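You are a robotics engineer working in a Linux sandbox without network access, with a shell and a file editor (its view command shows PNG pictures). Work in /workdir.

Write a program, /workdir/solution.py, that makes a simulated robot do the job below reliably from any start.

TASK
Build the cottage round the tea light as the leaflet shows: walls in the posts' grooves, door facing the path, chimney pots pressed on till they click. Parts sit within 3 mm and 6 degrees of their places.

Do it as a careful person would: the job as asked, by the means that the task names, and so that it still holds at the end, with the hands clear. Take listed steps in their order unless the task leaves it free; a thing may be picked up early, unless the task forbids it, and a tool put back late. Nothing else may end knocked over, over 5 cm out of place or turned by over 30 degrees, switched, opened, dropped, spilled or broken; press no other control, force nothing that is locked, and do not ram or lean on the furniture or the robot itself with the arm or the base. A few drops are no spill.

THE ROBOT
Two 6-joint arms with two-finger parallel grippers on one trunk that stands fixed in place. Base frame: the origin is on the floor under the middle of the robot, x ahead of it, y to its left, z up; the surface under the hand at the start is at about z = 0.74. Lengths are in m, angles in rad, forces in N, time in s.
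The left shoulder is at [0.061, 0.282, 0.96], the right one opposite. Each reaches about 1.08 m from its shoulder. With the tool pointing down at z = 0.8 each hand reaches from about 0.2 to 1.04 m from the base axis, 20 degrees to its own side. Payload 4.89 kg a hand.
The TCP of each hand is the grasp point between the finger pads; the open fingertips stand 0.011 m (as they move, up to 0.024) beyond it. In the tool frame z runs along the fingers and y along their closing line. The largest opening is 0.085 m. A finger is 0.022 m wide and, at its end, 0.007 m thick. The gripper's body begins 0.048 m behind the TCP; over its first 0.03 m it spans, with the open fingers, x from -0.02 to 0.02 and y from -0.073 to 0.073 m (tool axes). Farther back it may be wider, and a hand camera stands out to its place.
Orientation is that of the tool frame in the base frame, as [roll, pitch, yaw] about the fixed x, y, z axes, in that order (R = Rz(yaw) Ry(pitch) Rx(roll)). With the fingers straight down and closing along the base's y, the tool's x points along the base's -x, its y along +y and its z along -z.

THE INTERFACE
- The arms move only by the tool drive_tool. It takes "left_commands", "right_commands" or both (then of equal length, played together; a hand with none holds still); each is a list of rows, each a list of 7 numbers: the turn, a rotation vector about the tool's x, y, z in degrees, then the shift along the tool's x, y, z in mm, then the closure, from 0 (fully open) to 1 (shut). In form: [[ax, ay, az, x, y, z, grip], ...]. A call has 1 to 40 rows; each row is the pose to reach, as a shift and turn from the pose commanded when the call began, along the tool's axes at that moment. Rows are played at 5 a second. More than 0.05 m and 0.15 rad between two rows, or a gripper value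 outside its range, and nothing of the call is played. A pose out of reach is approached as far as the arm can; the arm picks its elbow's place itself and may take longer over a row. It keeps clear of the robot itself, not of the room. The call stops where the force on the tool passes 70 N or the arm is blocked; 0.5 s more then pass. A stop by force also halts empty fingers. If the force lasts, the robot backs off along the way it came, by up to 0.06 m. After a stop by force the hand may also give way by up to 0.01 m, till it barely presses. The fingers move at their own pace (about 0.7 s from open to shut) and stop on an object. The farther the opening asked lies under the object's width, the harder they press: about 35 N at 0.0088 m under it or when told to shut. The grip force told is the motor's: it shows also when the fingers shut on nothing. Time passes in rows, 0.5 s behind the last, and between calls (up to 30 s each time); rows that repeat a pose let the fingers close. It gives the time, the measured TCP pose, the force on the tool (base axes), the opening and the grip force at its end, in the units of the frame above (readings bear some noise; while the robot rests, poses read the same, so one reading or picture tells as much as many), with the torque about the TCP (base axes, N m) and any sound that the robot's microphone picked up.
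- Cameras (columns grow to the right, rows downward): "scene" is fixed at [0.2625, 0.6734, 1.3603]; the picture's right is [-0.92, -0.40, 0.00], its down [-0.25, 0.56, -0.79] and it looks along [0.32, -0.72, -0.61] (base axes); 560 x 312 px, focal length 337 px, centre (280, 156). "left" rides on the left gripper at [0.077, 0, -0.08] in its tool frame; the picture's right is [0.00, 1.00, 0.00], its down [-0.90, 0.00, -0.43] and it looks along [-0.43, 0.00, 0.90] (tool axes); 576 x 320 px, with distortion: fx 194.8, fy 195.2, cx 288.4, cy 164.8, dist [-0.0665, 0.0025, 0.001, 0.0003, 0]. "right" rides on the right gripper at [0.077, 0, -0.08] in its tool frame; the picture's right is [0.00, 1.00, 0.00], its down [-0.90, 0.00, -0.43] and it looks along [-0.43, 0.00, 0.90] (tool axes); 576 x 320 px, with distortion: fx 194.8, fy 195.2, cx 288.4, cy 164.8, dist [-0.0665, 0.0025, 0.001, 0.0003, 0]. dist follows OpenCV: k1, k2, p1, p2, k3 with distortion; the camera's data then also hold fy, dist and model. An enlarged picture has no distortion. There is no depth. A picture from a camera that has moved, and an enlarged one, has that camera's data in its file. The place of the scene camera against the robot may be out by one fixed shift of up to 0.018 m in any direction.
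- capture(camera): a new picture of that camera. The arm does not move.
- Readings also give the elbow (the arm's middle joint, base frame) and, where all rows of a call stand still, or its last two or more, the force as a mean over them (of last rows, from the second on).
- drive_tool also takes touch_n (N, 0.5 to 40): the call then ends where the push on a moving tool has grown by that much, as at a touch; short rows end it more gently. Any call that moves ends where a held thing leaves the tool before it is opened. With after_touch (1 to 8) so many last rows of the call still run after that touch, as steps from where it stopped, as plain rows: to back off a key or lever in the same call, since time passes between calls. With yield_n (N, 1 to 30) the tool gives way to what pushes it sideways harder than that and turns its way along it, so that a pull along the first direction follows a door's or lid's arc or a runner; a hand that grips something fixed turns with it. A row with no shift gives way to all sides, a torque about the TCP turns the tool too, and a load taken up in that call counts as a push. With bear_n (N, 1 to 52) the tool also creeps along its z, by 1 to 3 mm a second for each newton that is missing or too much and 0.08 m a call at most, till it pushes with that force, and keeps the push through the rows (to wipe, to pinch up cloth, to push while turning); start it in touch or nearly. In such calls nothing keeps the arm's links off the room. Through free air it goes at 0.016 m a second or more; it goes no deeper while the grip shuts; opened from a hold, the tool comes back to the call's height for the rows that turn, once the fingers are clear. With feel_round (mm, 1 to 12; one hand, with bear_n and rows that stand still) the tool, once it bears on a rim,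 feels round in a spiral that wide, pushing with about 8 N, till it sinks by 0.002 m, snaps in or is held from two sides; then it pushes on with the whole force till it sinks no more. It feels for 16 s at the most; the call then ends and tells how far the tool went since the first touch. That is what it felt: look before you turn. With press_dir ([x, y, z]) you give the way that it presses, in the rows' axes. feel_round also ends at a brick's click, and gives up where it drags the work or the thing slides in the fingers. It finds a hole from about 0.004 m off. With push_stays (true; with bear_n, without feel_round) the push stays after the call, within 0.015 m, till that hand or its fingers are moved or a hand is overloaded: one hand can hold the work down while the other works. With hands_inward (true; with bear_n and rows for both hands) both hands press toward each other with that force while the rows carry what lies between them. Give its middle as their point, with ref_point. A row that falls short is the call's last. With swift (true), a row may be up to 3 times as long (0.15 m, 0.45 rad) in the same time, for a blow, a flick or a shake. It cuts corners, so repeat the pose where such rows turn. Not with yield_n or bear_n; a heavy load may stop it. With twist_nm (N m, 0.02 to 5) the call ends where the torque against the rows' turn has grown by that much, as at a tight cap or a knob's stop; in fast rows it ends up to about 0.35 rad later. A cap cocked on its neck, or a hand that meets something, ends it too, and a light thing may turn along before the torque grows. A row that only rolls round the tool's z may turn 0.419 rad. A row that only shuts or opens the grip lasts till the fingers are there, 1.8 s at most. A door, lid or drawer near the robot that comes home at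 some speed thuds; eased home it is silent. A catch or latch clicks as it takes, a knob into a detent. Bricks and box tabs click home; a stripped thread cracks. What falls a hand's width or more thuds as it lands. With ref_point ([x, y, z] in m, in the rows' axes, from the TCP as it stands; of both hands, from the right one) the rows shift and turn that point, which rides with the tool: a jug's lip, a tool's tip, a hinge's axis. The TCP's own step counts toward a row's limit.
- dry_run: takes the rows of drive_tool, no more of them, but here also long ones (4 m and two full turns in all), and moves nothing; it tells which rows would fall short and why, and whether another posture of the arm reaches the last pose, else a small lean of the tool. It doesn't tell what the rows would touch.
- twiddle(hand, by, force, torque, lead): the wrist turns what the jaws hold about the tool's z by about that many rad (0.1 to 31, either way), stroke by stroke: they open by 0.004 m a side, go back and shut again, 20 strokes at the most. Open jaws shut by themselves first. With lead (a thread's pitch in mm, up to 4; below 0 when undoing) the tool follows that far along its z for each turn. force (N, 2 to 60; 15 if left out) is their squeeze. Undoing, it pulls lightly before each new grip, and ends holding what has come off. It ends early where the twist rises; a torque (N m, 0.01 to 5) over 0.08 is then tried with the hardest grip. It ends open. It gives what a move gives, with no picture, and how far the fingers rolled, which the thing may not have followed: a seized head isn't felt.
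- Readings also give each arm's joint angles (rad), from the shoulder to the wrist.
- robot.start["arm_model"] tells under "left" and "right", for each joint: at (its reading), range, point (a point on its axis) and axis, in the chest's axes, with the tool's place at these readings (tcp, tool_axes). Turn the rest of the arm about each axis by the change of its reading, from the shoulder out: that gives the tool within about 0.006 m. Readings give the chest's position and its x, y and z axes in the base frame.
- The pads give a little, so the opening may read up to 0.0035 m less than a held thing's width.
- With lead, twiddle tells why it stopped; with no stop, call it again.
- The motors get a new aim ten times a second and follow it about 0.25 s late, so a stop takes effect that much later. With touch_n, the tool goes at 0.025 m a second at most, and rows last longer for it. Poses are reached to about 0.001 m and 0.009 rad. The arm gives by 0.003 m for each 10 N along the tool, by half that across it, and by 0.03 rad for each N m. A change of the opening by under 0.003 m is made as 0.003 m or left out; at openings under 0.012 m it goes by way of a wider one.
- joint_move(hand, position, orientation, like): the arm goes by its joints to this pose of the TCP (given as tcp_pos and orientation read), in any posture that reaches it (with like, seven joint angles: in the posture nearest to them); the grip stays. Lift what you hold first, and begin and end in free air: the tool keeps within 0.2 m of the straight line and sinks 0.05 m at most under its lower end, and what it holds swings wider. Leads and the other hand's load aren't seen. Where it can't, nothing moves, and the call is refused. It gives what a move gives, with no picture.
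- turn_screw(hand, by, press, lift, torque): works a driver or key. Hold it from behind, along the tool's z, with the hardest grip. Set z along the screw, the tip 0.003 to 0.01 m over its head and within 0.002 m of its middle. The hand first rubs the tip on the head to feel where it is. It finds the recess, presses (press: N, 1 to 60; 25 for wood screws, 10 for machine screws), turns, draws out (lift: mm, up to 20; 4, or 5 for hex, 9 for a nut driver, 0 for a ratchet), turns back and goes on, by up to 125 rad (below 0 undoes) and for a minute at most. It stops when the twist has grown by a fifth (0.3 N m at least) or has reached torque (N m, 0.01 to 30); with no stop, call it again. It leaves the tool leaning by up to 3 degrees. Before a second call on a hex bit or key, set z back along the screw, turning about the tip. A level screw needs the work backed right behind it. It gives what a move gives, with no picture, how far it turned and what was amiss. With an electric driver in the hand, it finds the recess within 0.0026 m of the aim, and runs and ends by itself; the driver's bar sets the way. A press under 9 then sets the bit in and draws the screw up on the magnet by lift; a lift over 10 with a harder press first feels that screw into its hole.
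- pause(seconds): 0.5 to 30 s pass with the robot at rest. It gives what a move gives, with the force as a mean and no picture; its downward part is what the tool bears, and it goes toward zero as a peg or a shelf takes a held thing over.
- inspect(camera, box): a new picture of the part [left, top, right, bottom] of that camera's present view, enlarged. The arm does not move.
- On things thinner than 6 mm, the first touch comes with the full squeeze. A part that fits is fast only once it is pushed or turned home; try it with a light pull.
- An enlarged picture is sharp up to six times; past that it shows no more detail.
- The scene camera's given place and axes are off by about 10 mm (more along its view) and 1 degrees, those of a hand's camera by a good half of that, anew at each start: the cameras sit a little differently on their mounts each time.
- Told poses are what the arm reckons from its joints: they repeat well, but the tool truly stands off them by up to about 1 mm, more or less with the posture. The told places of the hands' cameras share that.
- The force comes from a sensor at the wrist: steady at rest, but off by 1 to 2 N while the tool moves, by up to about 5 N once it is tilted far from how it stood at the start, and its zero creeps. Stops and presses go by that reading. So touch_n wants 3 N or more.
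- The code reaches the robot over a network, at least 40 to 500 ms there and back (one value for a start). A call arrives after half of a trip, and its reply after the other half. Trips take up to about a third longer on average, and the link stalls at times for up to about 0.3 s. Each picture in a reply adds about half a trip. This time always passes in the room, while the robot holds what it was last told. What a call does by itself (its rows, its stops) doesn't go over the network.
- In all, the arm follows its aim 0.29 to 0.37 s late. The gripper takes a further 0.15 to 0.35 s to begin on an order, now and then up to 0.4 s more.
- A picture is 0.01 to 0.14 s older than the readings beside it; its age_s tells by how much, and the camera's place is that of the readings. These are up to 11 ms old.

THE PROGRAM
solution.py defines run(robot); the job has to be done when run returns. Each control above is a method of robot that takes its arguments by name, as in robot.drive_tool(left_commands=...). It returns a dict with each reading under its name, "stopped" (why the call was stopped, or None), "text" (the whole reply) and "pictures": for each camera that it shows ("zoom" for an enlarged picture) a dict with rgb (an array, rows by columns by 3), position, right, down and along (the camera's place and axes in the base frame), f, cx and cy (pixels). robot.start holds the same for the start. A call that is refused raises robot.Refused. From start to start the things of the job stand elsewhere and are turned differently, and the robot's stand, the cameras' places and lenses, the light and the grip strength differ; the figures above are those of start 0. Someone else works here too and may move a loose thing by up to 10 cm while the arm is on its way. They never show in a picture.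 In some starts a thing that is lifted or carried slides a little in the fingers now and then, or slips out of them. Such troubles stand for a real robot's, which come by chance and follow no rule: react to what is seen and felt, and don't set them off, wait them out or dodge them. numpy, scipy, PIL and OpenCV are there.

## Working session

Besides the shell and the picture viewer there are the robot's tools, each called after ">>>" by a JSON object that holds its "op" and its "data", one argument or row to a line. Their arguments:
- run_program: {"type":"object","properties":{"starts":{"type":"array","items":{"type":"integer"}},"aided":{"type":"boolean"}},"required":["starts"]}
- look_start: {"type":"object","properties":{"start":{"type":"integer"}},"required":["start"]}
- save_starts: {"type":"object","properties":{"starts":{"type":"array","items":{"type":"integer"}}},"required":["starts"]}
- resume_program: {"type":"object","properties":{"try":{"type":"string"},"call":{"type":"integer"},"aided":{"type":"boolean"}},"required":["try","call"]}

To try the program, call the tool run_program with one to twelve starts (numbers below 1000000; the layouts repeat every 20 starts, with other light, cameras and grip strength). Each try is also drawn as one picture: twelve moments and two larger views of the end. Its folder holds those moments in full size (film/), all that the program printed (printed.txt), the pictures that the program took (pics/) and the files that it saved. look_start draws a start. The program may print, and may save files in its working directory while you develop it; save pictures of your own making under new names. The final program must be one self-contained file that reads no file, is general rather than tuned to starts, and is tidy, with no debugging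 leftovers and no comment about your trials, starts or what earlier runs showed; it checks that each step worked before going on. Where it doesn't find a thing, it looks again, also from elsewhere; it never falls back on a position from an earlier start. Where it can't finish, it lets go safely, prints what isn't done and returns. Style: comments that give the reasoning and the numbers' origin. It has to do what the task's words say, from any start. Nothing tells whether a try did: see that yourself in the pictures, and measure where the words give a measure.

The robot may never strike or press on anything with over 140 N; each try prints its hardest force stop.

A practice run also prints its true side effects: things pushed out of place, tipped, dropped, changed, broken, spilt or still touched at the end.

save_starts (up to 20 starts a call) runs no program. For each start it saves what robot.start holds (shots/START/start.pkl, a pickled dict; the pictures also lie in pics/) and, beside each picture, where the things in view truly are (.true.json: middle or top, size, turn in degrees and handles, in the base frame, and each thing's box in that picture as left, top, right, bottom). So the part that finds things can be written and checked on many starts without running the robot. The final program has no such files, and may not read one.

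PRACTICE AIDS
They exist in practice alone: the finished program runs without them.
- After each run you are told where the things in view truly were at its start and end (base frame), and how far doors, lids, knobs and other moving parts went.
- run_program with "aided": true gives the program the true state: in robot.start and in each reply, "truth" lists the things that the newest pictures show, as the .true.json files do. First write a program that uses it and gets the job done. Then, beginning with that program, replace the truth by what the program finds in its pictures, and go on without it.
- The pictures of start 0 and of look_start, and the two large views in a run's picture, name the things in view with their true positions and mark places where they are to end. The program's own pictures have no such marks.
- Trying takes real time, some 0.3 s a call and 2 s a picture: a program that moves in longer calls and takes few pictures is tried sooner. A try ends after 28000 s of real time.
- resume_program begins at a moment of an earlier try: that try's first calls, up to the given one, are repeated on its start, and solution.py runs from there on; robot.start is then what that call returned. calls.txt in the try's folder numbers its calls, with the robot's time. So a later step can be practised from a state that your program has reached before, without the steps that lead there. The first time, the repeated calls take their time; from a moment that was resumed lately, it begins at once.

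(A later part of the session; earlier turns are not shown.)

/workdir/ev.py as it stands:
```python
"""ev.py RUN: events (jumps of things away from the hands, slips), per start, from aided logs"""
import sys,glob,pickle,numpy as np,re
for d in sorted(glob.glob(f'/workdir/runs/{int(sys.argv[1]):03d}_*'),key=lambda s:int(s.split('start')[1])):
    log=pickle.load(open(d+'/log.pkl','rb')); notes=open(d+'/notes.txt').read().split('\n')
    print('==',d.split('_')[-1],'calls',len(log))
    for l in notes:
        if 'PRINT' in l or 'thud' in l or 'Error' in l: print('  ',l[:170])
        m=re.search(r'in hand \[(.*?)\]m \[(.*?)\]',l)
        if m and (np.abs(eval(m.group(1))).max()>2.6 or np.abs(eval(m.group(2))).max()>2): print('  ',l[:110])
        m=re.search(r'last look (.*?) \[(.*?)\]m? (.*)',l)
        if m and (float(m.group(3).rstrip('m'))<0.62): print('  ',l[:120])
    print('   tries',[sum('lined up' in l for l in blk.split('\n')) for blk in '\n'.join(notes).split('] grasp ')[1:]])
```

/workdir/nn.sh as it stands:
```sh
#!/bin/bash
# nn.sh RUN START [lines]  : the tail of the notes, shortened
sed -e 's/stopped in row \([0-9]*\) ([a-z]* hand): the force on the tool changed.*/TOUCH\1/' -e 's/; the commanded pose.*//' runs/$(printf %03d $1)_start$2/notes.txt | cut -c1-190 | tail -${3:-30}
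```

>>> {"op": "run_program", "data": {
  "starts": [20,21,22,23,45,26,32,36,37,38,39],
  "aided": true
}}

```text
start 20: the program ran to its end; ended at 629 s after 367 calls; force stops 0; side effects: none; picture: runs/016_start20/film.png
truly, at the start (base frame, m): battery tea light middle [0.729, -0.184, 0.769], turned -36.0 degrees; grooved corner post middle [0.53, -0.13, 0.796], turned -90.0 degrees; grooved corner post middle [0.588, -0.13, 0.796], turned 0.0 degrees; grooved corner post middle [0.646, -0.13, 0.796], turned -180.0 degrees; grooved corner post middle [0.704, -0.13, 0.796], turned -90.0 degrees; plain wall middle [0.665, 0.168, 0.788], turned -90.0 degrees; window wall middle [0.51, 0.168, 0.788], turned -90.0 degrees; window wall middle [0.73, 0.168, 0.788], turned -90.0 degrees; door wall middle [0.585, 0.168, 0.788], turned -90.0 degrees; cottage roof middle [0.511, 0.309, 0.787], turned 50.0 degrees; fir tree middle [0.466, -0.346, 0.786], turned 101.0 degrees; chimney pot middle [0.531, -0.209, 0.762], turned 57.0 degrees; chimney pot middle [0.658, -0.096, 0.762], turned 163.0 degrees; cottage base middle [0.62, 0.01, 0.761], turned -90.0 degrees; cottage project board middle [0.62, 0.01, 0.751], turned -90.0 degrees; red plug middle [0.496, -0.519, 0.747], turned -1.0 degrees
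truly, at the end (base frame, m): battery tea light middle [0.646, 0.01, 0.784], turned -7.0 degrees; grooved corner post middle [0.607, -0.036, 0.799], turned 1.0 degrees; grooved corner post middle [0.607, 0.056, 0.799], turned -90.0 degrees; grooved corner post middle [0.684, -0.036, 0.799], turned 90.0 degrees; grooved corner post middle [0.683, 0.056, 0.799], turned -180.0 degrees; plain wall middle [0.684, 0.01, 0.803], turned -90.0 degrees; window wall middle [0.646, -0.036, 0.803], turned 1.0 degrees; window wall middle [0.646, 0.056, 0.803], turned 0.0 degrees; door wall middle [0.607, 0.01, 0.803], turned -90.0 degrees; cottage roof middle [0.646, 0.01, 0.871], turned 90.0 degrees; fir tree middle [0.552, -0.037, 0.791], turned 117.0 degrees; chimney pot middle [0.69, 0.01, 0.909], turned 54.0 degrees; chimney pot middle [0.602, 0.01, 0.909], turned 135.0 degrees; cottage base middle [0.619, 0.01, 0.761], turned -90.0 degrees; cottage project board middle [0.62, 0.01, 0.751], turned -90.0 degrees; red plug middle [0.496, -0.519, 0.747], turned -1.0 degrees
The cottage is built.
calls 367 t 629 cpu 41

start 21: the program ran to its end; ended at 650 s after 342 calls; force stops 0; side effects: none; picture: runs/016_start21/film.png
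truly, at the start (base frame, m): battery tea light middle [0.681, -0.325, 0.769], turned -40.0 degrees; grooved corner post middle [0.53, -0.23, 0.796], turned -90.0 degrees; grooved corner post middle [0.588, -0.23, 0.796], turned 0.0 degrees; grooved corner post middle [0.646, -0.23, 0.796], turned -180.0 degrees; grooved corner post middle [0.704, -0.23, 0.796], turned -90.0 degrees; plain wall middle [0.665, 0.068, 0.788], turned -90.0 degrees; window wall middle [0.51, 0.068, 0.788], turned -90.0 degrees; window wall middle [0.73, 0.068, 0.788], turned -90.0 degrees; door wall middle [0.585, 0.068, 0.788], turned -90.0 degrees; cottage roof middle [0.511, 0.216, 0.787], turned -41.0 degrees; fir tree middle [0.485, -0.362, 0.786], turned 168.0 degrees; chimney pot middle [0.418, -0.227, 0.751], turned 42.0 degrees; chimney pot middle [0.513, -0.303, 0.762], turned -157.0 degrees; cottage base middle [0.62, -0.09, 0.761], turned -90.0 degrees; cottage project board middle [0.62, -0.09, 0.751], turned -90.0 degrees; blue plug middle [0.556, -0.629, 0.747], turned -1.0 degrees
truly, at the end (base frame, m): battery tea light middle [0.645, -0.09, 0.784], turned -29.0 degrees; grooved corner post middle [0.607, -0.137, 0.799], turned 0.0 degrees; grooved corner post middle [0.607, -0.044, 0.799], turned -90.0 degrees; grooved corner post middle [0.683, -0.137, 0.799], turned 90.0 degrees; grooved corner post middle [0.683, -0.044, 0.799], turned -180.0 degrees; plain wall middle [0.684, -0.09, 0.803], turned -90.0 degrees; window wall middle [0.645, -0.137, 0.803], turned 1.0 degrees; window wall middle [0.645, -0.044, 0.803], turned 0.0 degrees; door wall middle [0.607, -0.09, 0.803], turned -90.0 degrees; cottage roof middle [0.645, -0.091, 0.871], turned -90.0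 degrees; fir tree middle [0.551, -0.137, 0.791], turned 180.0 degrees; chimney pot middle [0.689, -0.091, 0.909], turned 34.0 degrees; chimney pot middle [0.601, -0.091, 0.909], turned -146.0 degrees; cottage base middle [0.619, -0.091, 0.761], turned -90.0 degrees; cottage project board middle [0.62, -0.09, 0.751], turned -90.0 degrees; folded blue t-shirt middle [0.58, 0.45, 0.771], turned -89.0 degrees
The cottage is built.
calls 342 t 650 cpu 38

start 22: the program ran to its end; ended at 586 s after 347 calls; force stops 0; side effects: none; picture: runs/016_start22/film.png
truly, at the start (base frame, m): battery tea light middle [0.485, -0.434, 0.764], turned 20.0 degrees; grooved corner post middle [0.53, -0.18, 0.796], turned -90.0 degrees; grooved corner post middle [0.588, -0.18, 0.796], turned 0.0 degrees; grooved corner post middle [0.646, -0.18, 0.796], turned -180.0 degrees; grooved corner post middle [0.704, -0.18, 0.796], turned -90.0 degrees; plain wall middle [0.665, 0.118, 0.788], turned -90.0 degrees; window wall middle [0.51, 0.118, 0.788], turned -90.0 degrees; window wall middle [0.73, 0.118, 0.788], turned -90.0 degrees; door wall middle [0.585, 0.118, 0.788], turned -90.0 degrees; cottage roof middle [0.579, 0.27, 0.787], turned -81.0 degrees; fir tree middle [0.624, -0.402, 0.786], turned 89.0 degrees; chimney pot middle [0.693, -0.233, 0.762], turned -152.0 degrees; chimney pot middle [0.597, -0.228, 0.762], turned 81.0 degrees; cottage base middle [0.62, -0.04, 0.761], turned -90.0 degrees; cottage project board middle [0.62, -0.04, 0.751], turned -90.0 degrees; blue plug middle [0.556, -0.579, 0.747], turned -1.0 degrees
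truly, at the end (base frame, m): battery tea light middle [0.645, -0.04, 0.784], turned 82.0 degrees; grooved corner post middle [0.607, -0.086, 0.799], turned 0.0 degrees; grooved corner post middle [0.608, 0.006, 0.799], turned -90.0 degrees; grooved corner post middle [0.683, -0.086, 0.799], turned 90.0 degrees; grooved corner post middle [0.683, 0.006, 0.799], turned 180.0 degrees; plain wall middle [0.684, -0.04, 0.803], turned -90.0 degrees; window wall middle [0.646, -0.086, 0.803], turned 0.0 degrees; window wall middle [0.645, 0.006, 0.803], turned 0.0 degrees; door wall middle [0.607, -0.039, 0.803], turned -90.0 degrees; cottage roof middle [0.646, -0.04, 0.871], turned -90.0 degrees; fir tree middle [0.551, -0.086, 0.791], turned 95.0 degrees; chimney pot middle [0.602, -0.04, 0.909], turned -149.0 degrees; chimney pot middle [0.69, -0.04, 0.909], turned 83.0 degrees; cottage base middle [0.619, -0.04, 0.761], turned -90.0 degrees; cottage project board middle [0.62, -0.04, 0.751], turned -90.0 degrees; red plug middle [0.496, -0.569, 0.747], turned -1.0 degrees
The cottage is built.
calls 347 t 586 cpu 39

start 23: the program ran to its end; ended at 625 s after 346 calls; force stops 0; side effects: none; picture: runs/016_start23/film.png
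truly, at the start (base frame, m): battery tea light middle [0.521, -0.199, 0.769], turned 17.0 degrees; grooved corner post middle [0.53, -0.13, 0.796], turned -90.0 degrees; grooved corner post middle [0.588, -0.13, 0.796], turned 0.0 degrees; grooved corner post middle [0.646, -0.13, 0.796], turned -180.0 degrees; grooved corner post middle [0.704, -0.13, 0.796], turned -90.0 degrees; plain wall middle [0.665, 0.168, 0.788], turned -90.0 degrees; window wall middle [0.51, 0.168, 0.788], turned -90.0 degrees; window wall middle [0.73, 0.168, 0.788], turned -90.0 degrees; door wall middle [0.585, 0.168, 0.788], turned -90.0 degrees; cottage roof middle [0.484, 0.302, 0.787], turned 21.0 degrees; fir tree middle [0.496, -0.358, 0.786], turned -60.0 degrees; chimney pot middle [0.663, -0.232, 0.762], turned -171.0 degrees; chimney pot middle [0.437, -0.253, 0.751], turned -174.0 degrees; red plug middle [0.496, -0.519, 0.747], turned -1.0 degrees; blue plug middle [0.556, -0.529, 0.747], turned -1.0 degrees; cottage base middle [0.62, 0.01, 0.761], turned -90.0 degrees
truly, at the end (base frame, m): battery tea light middle [0.645, 0.01, 0.784], turned 18.0 degrees; grooved corner post middle [0.607, -0.036, 0.799], turned -1.0 degrees; grooved corner post middle [0.608, 0.056, 0.799], turned -90.0 degrees; grooved corner post middle [0.683, -0.036, 0.799], turned 90.0 degrees; grooved corner post middle [0.683, 0.056, 0.799], turned 180.0 degrees; plain wall middle [0.683, 0.01, 0.803], turned -90.0 degrees; window wall middle [0.646, -0.036, 0.803], turned 0.0 degrees; window wall middle [0.646, 0.055, 0.803], turned 0.0 degrees; door wall middle [0.608, 0.011, 0.803], turned -90.0 degrees; cottage roof middle [0.646, 0.01, 0.871], turned 89.0 degrees; fir tree middle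 [0.551, -0.035, 0.791], turned -47.0 degrees; chimney pot middle [0.602, 0.01, 0.909], turned 180.0 degrees; chimney pot middle [0.69, 0.009, 0.909], turned -179.0 degrees; cottage base middle [0.619, 0.01, 0.761], turned -90.0 degrees; cottage project board middle [0.62, 0.01, 0.751], turned -90.0 degrees; red plug middle [0.496, -0.519, 0.747], turned -1.0 degrees
The cottage is built.
calls 346 t 625 cpu 38

start 45: the program ran to its end; ended at 616 s after 345 calls; force stops 0; side effects: none; picture: runs/016_start45/film.png
truly, at the start (base frame, m): battery tea light middle [0.552, -0.152, 0.765], turned -3.0 degrees; grooved corner post middle [0.63, -0.13, 0.796], turned -90.0 degrees; grooved corner post middle [0.688, -0.13, 0.796], turned 0.0 degrees; grooved corner post middle [0.746, -0.13, 0.796], turned -180.0 degrees; grooved corner post middle [0.804, -0.13, 0.796], turned -90.0 degrees; plain wall middle [0.765, 0.168, 0.788], turned -90.0 degrees; window wall middle [0.61, 0.168, 0.788], turned -90.0 degrees; window wall middle [0.83, 0.168, 0.788], turned -90.0 degrees; door wall middle [0.685, 0.168, 0.788], turned -90.0 degrees; cottage roof middle [0.679, 0.314, 0.787], turned -107.0 degrees; fir tree middle [0.788, -0.179, 0.786], turned -82.0 degrees; chimney pot middle [0.733, -0.363, 0.762], turned -163.0 degrees; chimney pot middle [0.648, -0.252, 0.762], turned 33.0 degrees; blue plug middle [0.656, -0.529, 0.747], turned -1.0 degrees; red plug middle [0.596, -0.519, 0.747], turned -1.0 degrees; black plug middle [0.626, -0.594, 0.747], turned -1.0 degrees
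truly, at the end (base frame, m): battery tea light middle [0.745, 0.009, 0.784], turned 13.0 degrees; grooved corner post middle [0.707, -0.036, 0.799], turned 0.0 degrees; grooved corner post middle [0.707, 0.056, 0.799], turned -90.0 degrees; grooved corner post middle [0.783, -0.036, 0.799], turned 90.0 degrees; grooved corner post middle [0.783, 0.056, 0.799], turned -180.0 degrees; plain wall middle [0.783, 0.011, 0.803], turned -90.0 degrees; window wall middle [0.745, -0.035, 0.803], turned 1.0 degrees; window wall middle [0.745, 0.056, 0.803], turned 0.0 degrees; door wall middle [0.707, 0.01, 0.803], turned -90.0 degrees; cottage roof middle [0.746, 0.011, 0.871], turned -90.0 degrees; fir tree middle [0.651, -0.036, 0.791], turned -84.0 degrees; chimney pot middle [0.702, 0.011, 0.909], turned -145.0 degrees; chimney pot middle [0.79, 0.011, 0.909], turned 35.0 degrees; cottage base middle [0.719, 0.01, 0.761], turned -90.0 degrees; cottage project board middle [0.72, 0.01, 0.751], turned -90.0 degrees; folded blue t-shirt middle [0.68, 0.55, 0.771], turned -89.0 degrees
The cottage is built.
calls 345 t 615 cpu 40

start 26: the program ran to its end; ended at 597 s after 356 calls; force stops 0; side effects: none; picture: runs/016_start26/film.png
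truly, at the start (base frame, m): battery tea light middle [0.721, -0.333, 0.765], turned -40.0 degrees; grooved corner post middle [0.68, -0.08, 0.796], turned -90.0 degrees; grooved corner post middle [0.738, -0.08, 0.796], turned 0.0 degrees; grooved corner post middle [0.796, -0.08, 0.796], turned -180.0 degrees; grooved corner post middle [0.854, -0.08, 0.796], turned -90.0 degrees; plain wall middle [0.815, 0.218, 0.788], turned -90.0 degrees; window wall middle [0.66, 0.218, 0.788], turned -90.0 degrees; window wall middle [0.88, 0.218, 0.788], turned -90.0 degrees; door wall middle [0.735, 0.218, 0.788], turned -90.0 degrees; cottage roof middle [0.687, 0.404, 0.787], turned -169.0 degrees; fir tree middle [0.805, -0.343, 0.775], turned -146.0 degrees; chimney pot middle [0.853, -0.165, 0.762], turned 59.0 degrees; chimney pot middle [0.582, -0.158, 0.749], turned 95.0 degrees; red plug middle [0.646, -0.469, 0.747], turned -1.0 degrees; folded blue t-shirt middle [0.73, 0.6, 0.771], turned -89.0 degrees; blue plug middle [0.706, -0.479, 0.747], turned -1.0 degrees
truly, at the end (base frame, m): battery tea light middle [0.794, 0.061, 0.784], turned 13.0 degrees; grooved corner post middle [0.757, 0.015, 0.799], turned 0.0 degrees; grooved corner post middle [0.757, 0.107, 0.799], turned -90.0 degrees; grooved corner post middle [0.833, 0.015, 0.799], turned 90.0 degrees; grooved corner post middle [0.833, 0.107, 0.799], turned 179.0 degrees; plain wall middle [0.833, 0.061, 0.803], turned -90.0 degrees; window wall middle [0.795, 0.015, 0.803], turned 0.0 degrees; window wall middle [0.796, 0.107, 0.803], turned 0.0 degrees; door wall middle [0.756, 0.06, 0.803], turned -90.0 degrees; cottage roof middle [0.795, 0.061, 0.871], turned -90.0 degrees; fir tree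 middle [0.701, 0.015, 0.791], turned -113.0 degrees; chimney pot middle [0.751, 0.061, 0.909], turned 58.0 degrees; chimney pot middle [0.839, 0.061, 0.909], turned -75.0 degrees; cottage base middle [0.769, 0.06, 0.761], turned -90.0 degrees; cottage project board middle [0.77, 0.06, 0.751], turned -90.0 degrees; folded blue t-shirt middle [0.73, 0.6, 0.771], turned -89.0 degrees
The cottage is built.
calls 356 t 597 cpu 37

start 32: the program ran to its end; ended at 721 s after 387 calls; force stops 0; side effects: none; picture: runs/016_start32/film.png
truly, at the start (base frame, m): battery tea light middle [0.792, -0.269, 0.769], turned 113.0 degrees; grooved corner post middle [0.58, -0.13, 0.796], turned -90.0 degrees; grooved corner post middle [0.638, -0.13, 0.796], turned 0.0 degrees; grooved corner post middle [0.696, -0.13, 0.796], turned -180.0 degrees; grooved corner post middle [0.754, -0.13, 0.796], turned -90.0 degrees; plain wall middle [0.715, 0.168, 0.788], turned -90.0 degrees; window wall middle [0.56, 0.168, 0.788], turned -90.0 degrees; window wall middle [0.78, 0.168, 0.788], turned -90.0 degrees; door wall middle [0.635, 0.168, 0.788], turned -90.0 degrees; cottage roof middle [0.722, 0.316, 0.787], turned 92.0 degrees; fir tree middle [0.541, -0.189, 0.786], turned 100.0 degrees; chimney pot middle [0.699, -0.391, 0.749], turned -15.0 degrees; chimney pot middle [0.619, -0.235, 0.762], turned 48.0 degrees; blue plug middle [0.606, -0.529, 0.747], turned -1.0 degrees; red plug middle [0.546, -0.519, 0.747], turned -1.0 degrees; cottage base middle [0.67, 0.01, 0.761], turned -90.0 degrees
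truly, at the end (base frame, m): battery tea light middle [0.695, 0.01, 0.784], turned 113.0 degrees; grooved corner post middle [0.657, -0.036, 0.799], turned 1.0 degrees; grooved corner post middle [0.657, 0.056, 0.799], turned -90.0 degrees; grooved corner post middle [0.733, -0.036, 0.799], turned 90.0 degrees; grooved corner post middle [0.733, 0.056, 0.799], turned 180.0 degrees; plain wall middle [0.733, 0.009, 0.803], turned -90.0 degrees; window wall middle [0.695, -0.036, 0.803], turned 0.0 degrees; window wall middle [0.695, 0.056, 0.803], turned 0.0 degrees; door wall middle [0.657, 0.01, 0.803], turned -90.0 degrees; cottage roof middle [0.695, 0.009, 0.871], turned 90.0 degrees; fir tree middle [0.601, -0.036, 0.791], turned 99.0 degrees; chimney pot middle [0.651, 0.009, 0.909], turned 60.0 degrees; chimney pot middle [0.739, 0.01, 0.909], turned 38.0 degrees; cottage base middle [0.669, 0.01, 0.761], turned -90.0 degrees; cottage project board middle [0.67, 0.01, 0.751], turned -90.0 degrees; red plug middle [0.546, -0.519, 0.747], turned -1.0 degrees
The cottage is built.
calls 387 t 721 cpu 57

start 36: the program ran to its end; ended at 626 s after 369 calls; force stops 0; side effects: none; picture: runs/016_start36/film.png
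truly, at the start (base frame, m): battery tea light middle [0.827, -0.346, 0.769], turned 82.0 degrees; grooved corner post middle [0.63, -0.18, 0.796], turned -90.0 degrees; grooved corner post middle [0.688, -0.18, 0.796], turned 0.0 degrees; grooved corner post middle [0.746, -0.18, 0.796], turned -180.0 degrees; grooved corner post middle [0.804, -0.18, 0.796], turned -90.0 degrees; plain wall middle [0.765, 0.118, 0.788], turned -90.0 degrees; window wall middle [0.61, 0.118, 0.788], turned -90.0 degrees; window wall middle [0.83, 0.118, 0.788], turned -90.0 degrees; door wall middle [0.685, 0.118, 0.788], turned -90.0 degrees; cottage roof middle [0.617, 0.283, 0.787], turned 117.0 degrees; fir tree middle [0.637, -0.296, 0.786], turned -125.0 degrees; chimney pot middle [0.556, -0.12, 0.751], turned 113.0 degrees; chimney pot middle [0.604, -0.449, 0.751], turned -76.0 degrees; red plug middle [0.596, -0.569, 0.747], turned -1.0 degrees; cottage base middle [0.72, -0.04, 0.761], turned -90.0 degrees; blue plug middle [0.656, -0.579, 0.747], turned -1.0 degrees
truly, at the end (base frame, m): battery tea light middle [0.745, -0.04, 0.784], turned 99.0 degrees; grooved corner post middle [0.707, -0.087, 0.799], turned 0.0 degrees; grooved corner post middle [0.708, 0.006, 0.799], turned -90.0 degrees; grooved corner post middle [0.783, -0.086, 0.799], turned 90.0 degrees; grooved corner post middle [0.784, 0.006, 0.799], turned 180.0 degrees; plain wall middle [0.783, -0.041, 0.803], turned -90.0 degrees; window wall middle [0.745, -0.086, 0.803], turned 0.0 degrees; window wall middle [0.746, 0.005, 0.803], turned 0.0 degrees; door wall middle [0.708, -0.041, 0.803], turned -90.0 degrees; cottage roof middle [0.746, -0.04, 0.871], turned 90.0 degrees; fir tree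 middle [0.652, -0.087, 0.791], turned -119.0 degrees; chimney pot middle [0.79, -0.041, 0.909], turned 110.0 degrees; chimney pot middle [0.702, -0.04, 0.909], turned -71.0 degrees; cottage base middle [0.72, -0.04, 0.761], turned -90.0 degrees; cottage project board middle [0.72, -0.04, 0.751], turned -90.0 degrees; folded blue t-shirt middle [0.68, 0.5, 0.771], turned -89.0 degrees
the tea light has moved; trying again
The cottage is built.
calls 369 t 626 cpu 41

start 37: the program ran to its end; ended at 662 s after 381 calls; force stops 0; side effects: none; picture: runs/016_start37/film.png
truly, at the start (base frame, m): battery tea light middle [0.606, -0.333, 0.765], turned -121.0 degrees; grooved corner post middle [0.53, -0.08, 0.796], turned -90.0 degrees; grooved corner post middle [0.588, -0.08, 0.796], turned 0.0 degrees; grooved corner post middle [0.646, -0.08, 0.796], turned -180.0 degrees; grooved corner post middle [0.704, -0.08, 0.796], turned -90.0 degrees; plain wall middle [0.665, 0.218, 0.788], turned -90.0 degrees; window wall middle [0.51, 0.218, 0.788], turned -90.0 degrees; window wall middle [0.73, 0.218, 0.788], turned -90.0 degrees; door wall middle [0.585, 0.218, 0.788], turned -90.0 degrees; cottage roof middle [0.505, 0.361, 0.787], turned -29.0 degrees; fir tree middle [0.48, -0.386, 0.751], turned -8.0 degrees; chimney pot middle [0.608, -0.198, 0.762], turned -43.0 degrees; chimney pot middle [0.557, -0.34, 0.751], turned -120.0 degrees; cottage base middle [0.62, 0.06, 0.761], turned -90.0 degrees; cottage project board middle [0.62, 0.06, 0.751], turned -90.0 degrees; cottage leaflet middle [0.871, 0.06, 0.873], turned -90.0 degrees
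truly, at the end (base frame, m): battery tea light middle [0.646, 0.061, 0.784], turned -147.0 degrees; grooved corner post middle [0.608, 0.014, 0.799], turned 0.0 degrees; grooved corner post middle [0.608, 0.106, 0.799], turned -89.0 degrees; grooved corner post middle [0.683, 0.015, 0.799], turned 90.0 degrees; grooved corner post middle [0.684, 0.107, 0.799], turned -180.0 degrees; plain wall middle [0.683, 0.061, 0.803], turned -90.0 degrees; window wall middle [0.646, 0.015, 0.803], turned 1.0 degrees; window wall middle [0.646, 0.107, 0.803], turned 0.0 degrees; door wall middle [0.608, 0.06, 0.803], turned -90.0 degrees; cottage roof middle [0.646, 0.06, 0.871], turned -90.0 degrees; fir tree middle [0.552, 0.014, 0.791], turned 119.0 degrees; chimney pot middle [0.602, 0.059, 0.909], turned -50.0 degrees; chimney pot middle [0.69, 0.06, 0.909], turned -139.0 degrees; cottage base middle [0.619, 0.06, 0.761], turned -90.0 degrees; cottage project board middle [0.62, 0.06, 0.751], turned -90.0 degrees; red plug middle [0.496, -0.469, 0.747], turned -1.0 degrees
the fir tree can't be made out in the hand; trying again
The cottage is built.
calls 381 t 662 cpu 48

start 38: the program ran to its end; ended at 584 s after 346 calls; force stops 0; side effects: none; picture: runs/016_start38/film.png
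truly, at the start (base frame, m): battery tea light middle [0.639, -0.293, 0.769], turned -156.0 degrees; grooved corner post middle [0.58, -0.08, 0.796], turned -90.0 degrees; grooved corner post middle [0.638, -0.08, 0.796], turned 0.0 degrees; grooved corner post middle [0.696, -0.08, 0.796], turned -180.0 degrees; grooved corner post middle [0.754, -0.08, 0.796], turned -90.0 degrees; plain wall middle [0.715, 0.218, 0.788], turned -90.0 degrees; window wall middle [0.56, 0.218, 0.788], turned -90.0 degrees; window wall middle [0.78, 0.218, 0.788], turned -90.0 degrees; door wall middle [0.635, 0.218, 0.788], turned -90.0 degrees; cottage roof middle [0.72, 0.389, 0.787], turned -45.0 degrees; fir tree middle [0.641, -0.19, 0.786], turned -91.0 degrees; chimney pot middle [0.789, 0.075, 0.762], turned -21.0 degrees; chimney pot middle [0.47, -0.048, 0.751], turned -9.0 degrees; cottage base middle [0.67, 0.06, 0.761], turned -90.0 degrees; cottage project board middle [0.67, 0.06, 0.751], turned -90.0 degrees; cottage leaflet middle [0.921, 0.06, 0.873], turned -90.0 degrees
truly, at the end (base frame, m): battery tea light middle [0.695, 0.059, 0.784], turned -156.0 degrees; grooved corner post middle [0.657, 0.013, 0.799], turned 0.0 degrees; grooved corner post middle [0.657, 0.105, 0.799], turned -90.0 degrees; grooved corner post middle [0.733, 0.013, 0.799], turned 90.0 degrees; grooved corner post middle [0.733, 0.106, 0.799], turned 180.0 degrees; plain wall middle [0.733, 0.059, 0.803], turned -90.0 degrees; window wall middle [0.695, 0.013, 0.803], turned 0.0 degrees; window wall middle [0.694, 0.106, 0.803], turned 0.0 degrees; door wall middle [0.657, 0.059, 0.803], turned -90.0 degrees; cottage roof middle [0.694, 0.059, 0.871], turned -90.0 degrees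; fir tree middle [0.601, 0.013, 0.791], turned -92.0 degrees; chimney pot middle [0.65, 0.059, 0.909], turned -18.0 degrees; chimney pot middle [0.738, 0.059, 0.909], turned -6.0 degrees; cottage base middle [0.669, 0.059, 0.761], turned -90.0 degrees; cottage project board middle [0.67, 0.06, 0.751], turned -90.0 degrees; red plug middle [0.546, -0.469, 0.747], turned -1.0 degrees
The cottage is built.
calls 346 t 584 cpu 49

start 39: the program ran to its end; ended at 638 s after 357 calls; force stops 0; side effects: none; picture: runs/016_start39/film.png
truly, at the start (base frame, m): battery tea light middle [0.676, -0.279, 0.769], turned 64.0 degrees; grooved corner post middle [0.53, -0.23, 0.796], turned -90.0 degrees; grooved corner post middle [0.588, -0.23, 0.796], turned 0.0 degrees; grooved corner post middle [0.646, -0.23, 0.796], turned -180.0 degrees; grooved corner post middle [0.704, -0.23, 0.796], turned -90.0 degrees; plain wall middle [0.665, 0.068, 0.788], turned -90.0 degrees; window wall middle [0.51, 0.068, 0.788], turned -90.0 degrees; window wall middle [0.73, 0.068, 0.788], turned -90.0 degrees; door wall middle [0.585, 0.068, 0.788], turned -90.0 degrees; cottage roof middle [0.535, 0.224, 0.787], turned 160.0 degrees; fir tree middle [0.496, -0.311, 0.786], turned -77.0 degrees; chimney pot middle [0.772, -0.372, 0.762], turned -19.0 degrees; chimney pot middle [0.494, -0.442, 0.762], turned -71.0 degrees; cottage base middle [0.62, -0.09, 0.761], turned -90.0 degrees; cottage project board middle [0.62, -0.09, 0.751], turned -90.0 degrees; cottage leaflet middle [0.872, -0.09, 0.873], turned -90.0 degrees
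truly, at the end (base frame, m): battery tea light middle [0.646, -0.09, 0.784], turned 34.0 degrees; grooved corner post middle [0.607, -0.136, 0.799], turned -2.0 degrees; grooved corner post middle [0.608, -0.043, 0.799], turned -90.0 degrees; grooved corner post middle [0.683, -0.136, 0.799], turned 90.0 degrees; grooved corner post middle [0.684, -0.044, 0.799], turned 180.0 degrees; plain wall middle [0.684, -0.09, 0.803], turned -90.0 degrees; window wall middle [0.646, -0.136, 0.803], turned 0.0 degrees; window wall middle [0.646, -0.043, 0.803], turned -1.0 degrees; door wall middle [0.608, -0.09, 0.803], turned -90.0 degrees; cottage roof middle [0.646, -0.09, 0.871], turned 90.0 degrees; fir tree middle [0.551, -0.136, 0.791], turned -68.0 degrees; chimney pot middle [0.602, -0.09, 0.909], turned -18.0 degrees; chimney pot middle [0.69, -0.09, 0.909], turned -57.0 degrees; cottage base middle [0.619, -0.09, 0.761], turned -90.0 degrees; cottage project board middle [0.62, -0.09, 0.751], turned -90.0 degrees; folded blue t-shirt middle [0.58, 0.451, 0.771], turned -89.0 degrees
The cottage is built.
calls 357 t 637 cpu 37
```

```bash
cd /workdir && python3 ev.py 16 && ./nn.sh 16 37 60
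```

```text
== start20 calls 368
   [352 606s] in hand [-1.25, -0.9, 1.14]m [1.73, 3.57, -0.49] 0.67 [0.13, 0.06, 0.21]m
   [365 623s] PRINT The cottage is built.
   tries [1, 1, 1, 1, 1, 1, 1, 1, 1, 1, 1, 1, 1]
== start21 calls 343
   [68 160s] in hand [0.25, -0.49, 7.59]m [0.03, 0.02, 0.0] 0.82 [0.07, 0.02, 0.09]m
   [140 287s] in hand [0.68, -1.16, 4.49]m [-0.29, 0.05, -0.09] 0.76 [0.13, 0.03, 0.15]m
   [328 625s] in hand [0.81, -1.54, 3.6]m [-0.04, 2.6, 0.01] 0.71 [0.14, 0.07, 0.2]m
   [340 643s] PRINT The cottage is built.
   tries [1, 1, 1, 1, 1, 1, 1, 1, 1, 1, 1, 1, 1]
== start22 calls 348
   [330 561s] in hand [-0.37, -1.63, 0.49]m [1.15, 3.83, -0.32] 0.71 [0.15, 0.06, 0.2]m
   [345 580s] PRINT The cottage is built.
   tries [1, 1, 1, 1, 1, 1, 1, 1, 1, 1, 1, 1, 1]
== start23 calls 347
   [196 368s] in hand [4.0, -1.68, -0.33]m [0.1, 0.31, 0.41] 0.79 [0.18, 0.04, 0.26]m
   [332 602s] in hand [-0.41, -1.34, -1.12]m [1.57, 3.24, -0.44] 0.74 [0.13, 0.05, 0.16]m
   [344 618s] PRINT The cottage is built.
   tries [1, 1, 1, 1, 1, 1, 1, 1, 1, 1, 1, 1, 1]
== start26 calls 357
   [342 575s] in hand [-1.26, 0.78, 0.76]m [-1.35, 2.53, 0.37] 0.75 [0.14, 0.05, 0.2]m
   [354 590s] PRINT The cottage is built.
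   tries [1, 1, 1, 1, 1, 1, 1, 1, 1, 1, 1, 1, 1]
== start32 calls 388
   [179 340s] in hand [0.44, 1.31, 2.81]m [0.16, -0.31, -0.45] 0.70 [0.31, 0.04, 0.3]m
   [376 701s] in hand [-0.96, 0.39, 0.94]m [-0.3, 3.34, 0.08] 0.70 [0.14, 0.06, 0.19]m
   [385 715s] PRINT The cottage is built.
   tries [1, 1, 1, 1, 1, 2, 2, 1, 1, 1, 1, 1, 1]
== start36 calls 370
   [62 134s] PRINT the tea light has moved; trying again
   [355 605s] in hand [-0.32, 1.04, 0.02]m [-0.53, 3.36, 0.15] 0.74 [0.14, 0.06, 0.19]m
   [367 621s] PRINT The cottage is built.
   tries [0, 1, 1, 1, 2, 1, 1, 1, 1, 1, 1, 1, 1, 1]
== start37 calls 382
   [230 406s] in hand [-0.25, -0.18, 4.03]m [0.04, 0.14, -0.15] 0.78 [0.18, 0.04, 0.24]m
   [274 478s] in hand [0.18, -0.46, 4.66]m [-0.11, -0.64, -0.17] 0.76 [0.06, 0.05, 0.2]m
   [342 590s] in hand [2.0, -1.34, 6.37]m [0.4, 4.68, -0.58] 0.41 [0.16, 0.06, 0.22]m
   [345 592s] in hand [-0.66, -2.0, 8.94]m [0.44, 26.51, -0.99] 0.50 [0.2, 0.06, 0.23]m
   [345 592s] PRINT the fir tree can't be made out in the hand; trying again
   [379 656s] PRINT The cottage is built.
   tries [1, 1, 1, 1, 1, 1, 1, 1, 1, 1, 1, 1, 0, 1]
== start38 calls 347
   [187 332s] in hand [6.16, -0.43, -0.29]m [0.09, 0.43, 0.16] 0.77 [0.18, 0.04, 0.24]m
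   [329 561s] in hand [-0.2, -0.35, 1.27]m [-0.27, 4.23, 0.08] 0.69 [0.13, 0.06, 0.2]m
   [344 578s] PRINT The cottage is built.
   tries [1, 1, 1, 1, 1, 1, 1, 1, 1, 1, 1, 1, 1]
== start39 calls 358
   [343 614s] in hand [-1.3, -1.14, 1.48]m [1.23, 3.89, -0.35] 0.68 [0.15, 0.05, 0.21]m
   [355 631s] PRINT The cottage is built.
   tries [1, 1, 1, 1, 2, 1, 1, 1, 1, 1, 1, 1, 1]
== start45 calls 346
   [331 592s] in hand [-0.86, -0.53, 0.82]m [0.49, 3.8, -0.15] 0.71 [0.13, 0.05, 0.21]m
   [343 609s] PRINT The cottage is built.
   tries [1, 1, 1, 1, 1, 1, 1, 1, 1, 1, 1, 1, 1]
[284 491s] sits roof [0.37, -0.09, -0.05]m [-0.0, -0.06, 0.02] 0.79
[284 491s] grasp chimney pot right 1.30 40.0m 0.0m [-0.0, 0.0, 74.87] [0.0, 0.0, 60.02]
[289 503s] last look chimney pot [0.25, 0.1, 0.14, 5.43, -2.47, -0.0]m 0.77
[292 508s] gripped 17.7m 18.0m [0.5, -0.68, -0.5]m [0.4, -0.3, 0.2]
[296 514s] anchor [-0.63, 0.67, -0.29]m 0.76
[296 514s] anchor [-1.05, -0.19, -0.62]m 0.87
[296 514s] in hand [-1.46, -1.8, 0.65]m [0.08, -0.13, 0.01] 0.68 [0.09, 0.02, 0.11]m
[299 519s] lined up [0.21, -0.04, 13.53]m [0.15, -0.16, -0.19]
[300 521s] sink 7.0m 6.4m [0.4, -0.0, -0.2] [-0.01, 0.07, 0.02] None
[301 522s] sink 4.0m 4.3m [0.8, -0.1, -0.1] [0.0, 0.13, 0.0] None
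[302 524s] sink -3.0m 1.4m [0.4, -0.3, 1.1] [0.04, 0.08, 0.02] TOUCH7
[303 526s] press [0.4, 0.1, -0.3]m [0.4, -0.4, 7.2] None
[304 527s] press [0.3, 0.1, -0.5]m [0.9, -0.2, 14.0] None
[305 529s] HEARD snap
[305 529s] press [0.7, 0.3, -3.2]m [0.2, -0.2, 16.3] snap
[310 534s] anchor [-0.28, 1.07, -0.49]m 0.85
[310 534s] anchor [-0.76, 0.11, -0.74]m 0.83
[310 534s] sits chimney pot [-0.07, -0.16, 0.47]m [-0.1, 0.22, 0.0] 0.74
[310 534s] grasp chimney pot right 0.97 40.0m 0.0m [-0.0, -0.0, 15.25] [0.0, 0.0, 15.02]
[313 540s] last look chimney pot [0.21, 0.0, -0.05, 2.1, -6.55, 0.0]m 0.78
[316 545s] gripped 18.0m 18.0m [0.61, -0.33, 0.32]m [0.4, -0.5, -0.2]
[320 550s] anchor [0.1, 0.36, 0.27]m 0.77
[320 550s] anchor [-0.71, 0.01, -0.81]m 0.77
[320 550s] in hand [-0.38, -1.37, 0.56]m [-0.01, -0.12, 0.0] 0.72 [0.09, 0.02, 0.11]m
[321 552s] lined up [-0.05, -0.13, 14.59]m [0.18, 0.2, 0.21]
[322 555s] sink 7.0m 6.9m [0.7, 0.2, 0.6] [-0.01, 0.05, 0.01] None
[323 556s] sink 4.0m 3.7m [0.6, -0.3, -0.6] [0.03, 0.09, 0.01] None
[324 558s] sink -3.0m 1.5m [0.1, -0.5, 0.8] [0.05, 0.02, 0.02] TOUCH6
[325 560s] press [-0.0, -0.2, -0.3]m [0.0, 0.8, 8.1] None
[326 561s] press [0.4, -0.2, -1.1]m [-0.3, 0.1, 13.7] None
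[327 563s] HEARD snap
[327 563s] press [0.3, -0.1, -2.6]m [-1.5, -0.39, 17.7] snap
[332 568s] anchor [0.94, 0.82, -0.43]m 0.65
[332 568s] anchor [-0.21, -0.23, -1.23]m 0.73
[332 568s] sits chimney pot [-1.02, 0.01, 0.76]m [0.04, 0.27, 0.0] 0.76
[332 568s] grasp fir tree right 9.95 50.0m 0.0m [43.57, 41.22, -85.54] [0.0, -53.0, 0.0]
[335 576s] last look fir tree [-0.37, 0.02, -0.56, -8.6, 0.52, -2.67]m 0.72
[338 582s] gripped 26.9m 28.0m [0.62, -0.45, -0.61]m [0.9, -0.2, 1.5]
[342 590s] anchor [-0.17, -0.38, 0.59]m 0.83
[342 590s] anchor [0.08, 0.27, -0.74]m 0.89
[342 590s] in hand [2.0, -1.34, 6.37]m [0.4, 4.68, -0.58] 0.41 [0.16, 0.06, 0.22]m
[345 592s] anchor [0.12, -0.47, 0.53]m 0.89
[345 592s] anchor [0.02, 0.18, -0.67]m 0.96
[345 592s] in hand [-0.66, -2.0, 8.94]m [0.44, 26.51, -0.99] 0.50 [0.2, 0.06, 0.23]m
[345 592s] PRINT the fir tree can't be made out in the hand; trying again
[357 618s] study fir tree <[-28.7, -241.6, 2.7] yaw 0.5 tilt 106.7> 0.73 40 69.61
[357 618s] grasp fir tree right 9.69 50.0m 0.0m [-0.24, 53.98, 0.48] [6.94, -52.69, 13.91]
[360 628s] last look fir tree [-0.09, 0.44, -0.54, 0.09, -8.47, 1.11]m 0.74
[363 634s] gripped 27.2m 28.0m [0.41, 0.14, -0.86]m [-0.21, -2.6, 3.5]
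[367 640s] anchor [-0.31, -0.5, 0.62]m 0.94
[367 640s] anchor [0.02, 0.29, -0.74]m 0.94
[367 640s] in hand [-0.14, -0.87, 1.93]m [0.49, 0.5, -0.65] 0.68 [0.14, 0.05, 0.17]m
[372 647s] lined up [-0.3, -0.31, 3.87]m [-0.04, 0.26, 0.08]
[373 649s] sink 6.0m 5.2m [-0.8, 0.3, 0.4] [-0.07, 0.02, -0.02] None
[374 650s] sink 4.0m 4.1m [-0.6, 0.5, 0.6] [-0.09, 0.05, -0.03] None
[375 653s] sink -3.0m 0.2m [-2.3, -0.39, 2.6] [-0.1, -0.05, -0.03] TOUCH7
[379 656s] anchor [0.39, -0.41, 0.5]m 0.88
[379 656s] anchor [-0.32, 0.46, -0.6]m 0.95
[379 656s] sits fir tree [1.15, -0.07, 0.56]m [-0.32, 0.66, 0.0] 0.67
[379 656s] PRINT The cottage is built.
```

```bash
cd /workdir && cp drops_high.cfg drops.cfg
```

```text
(no output)
```

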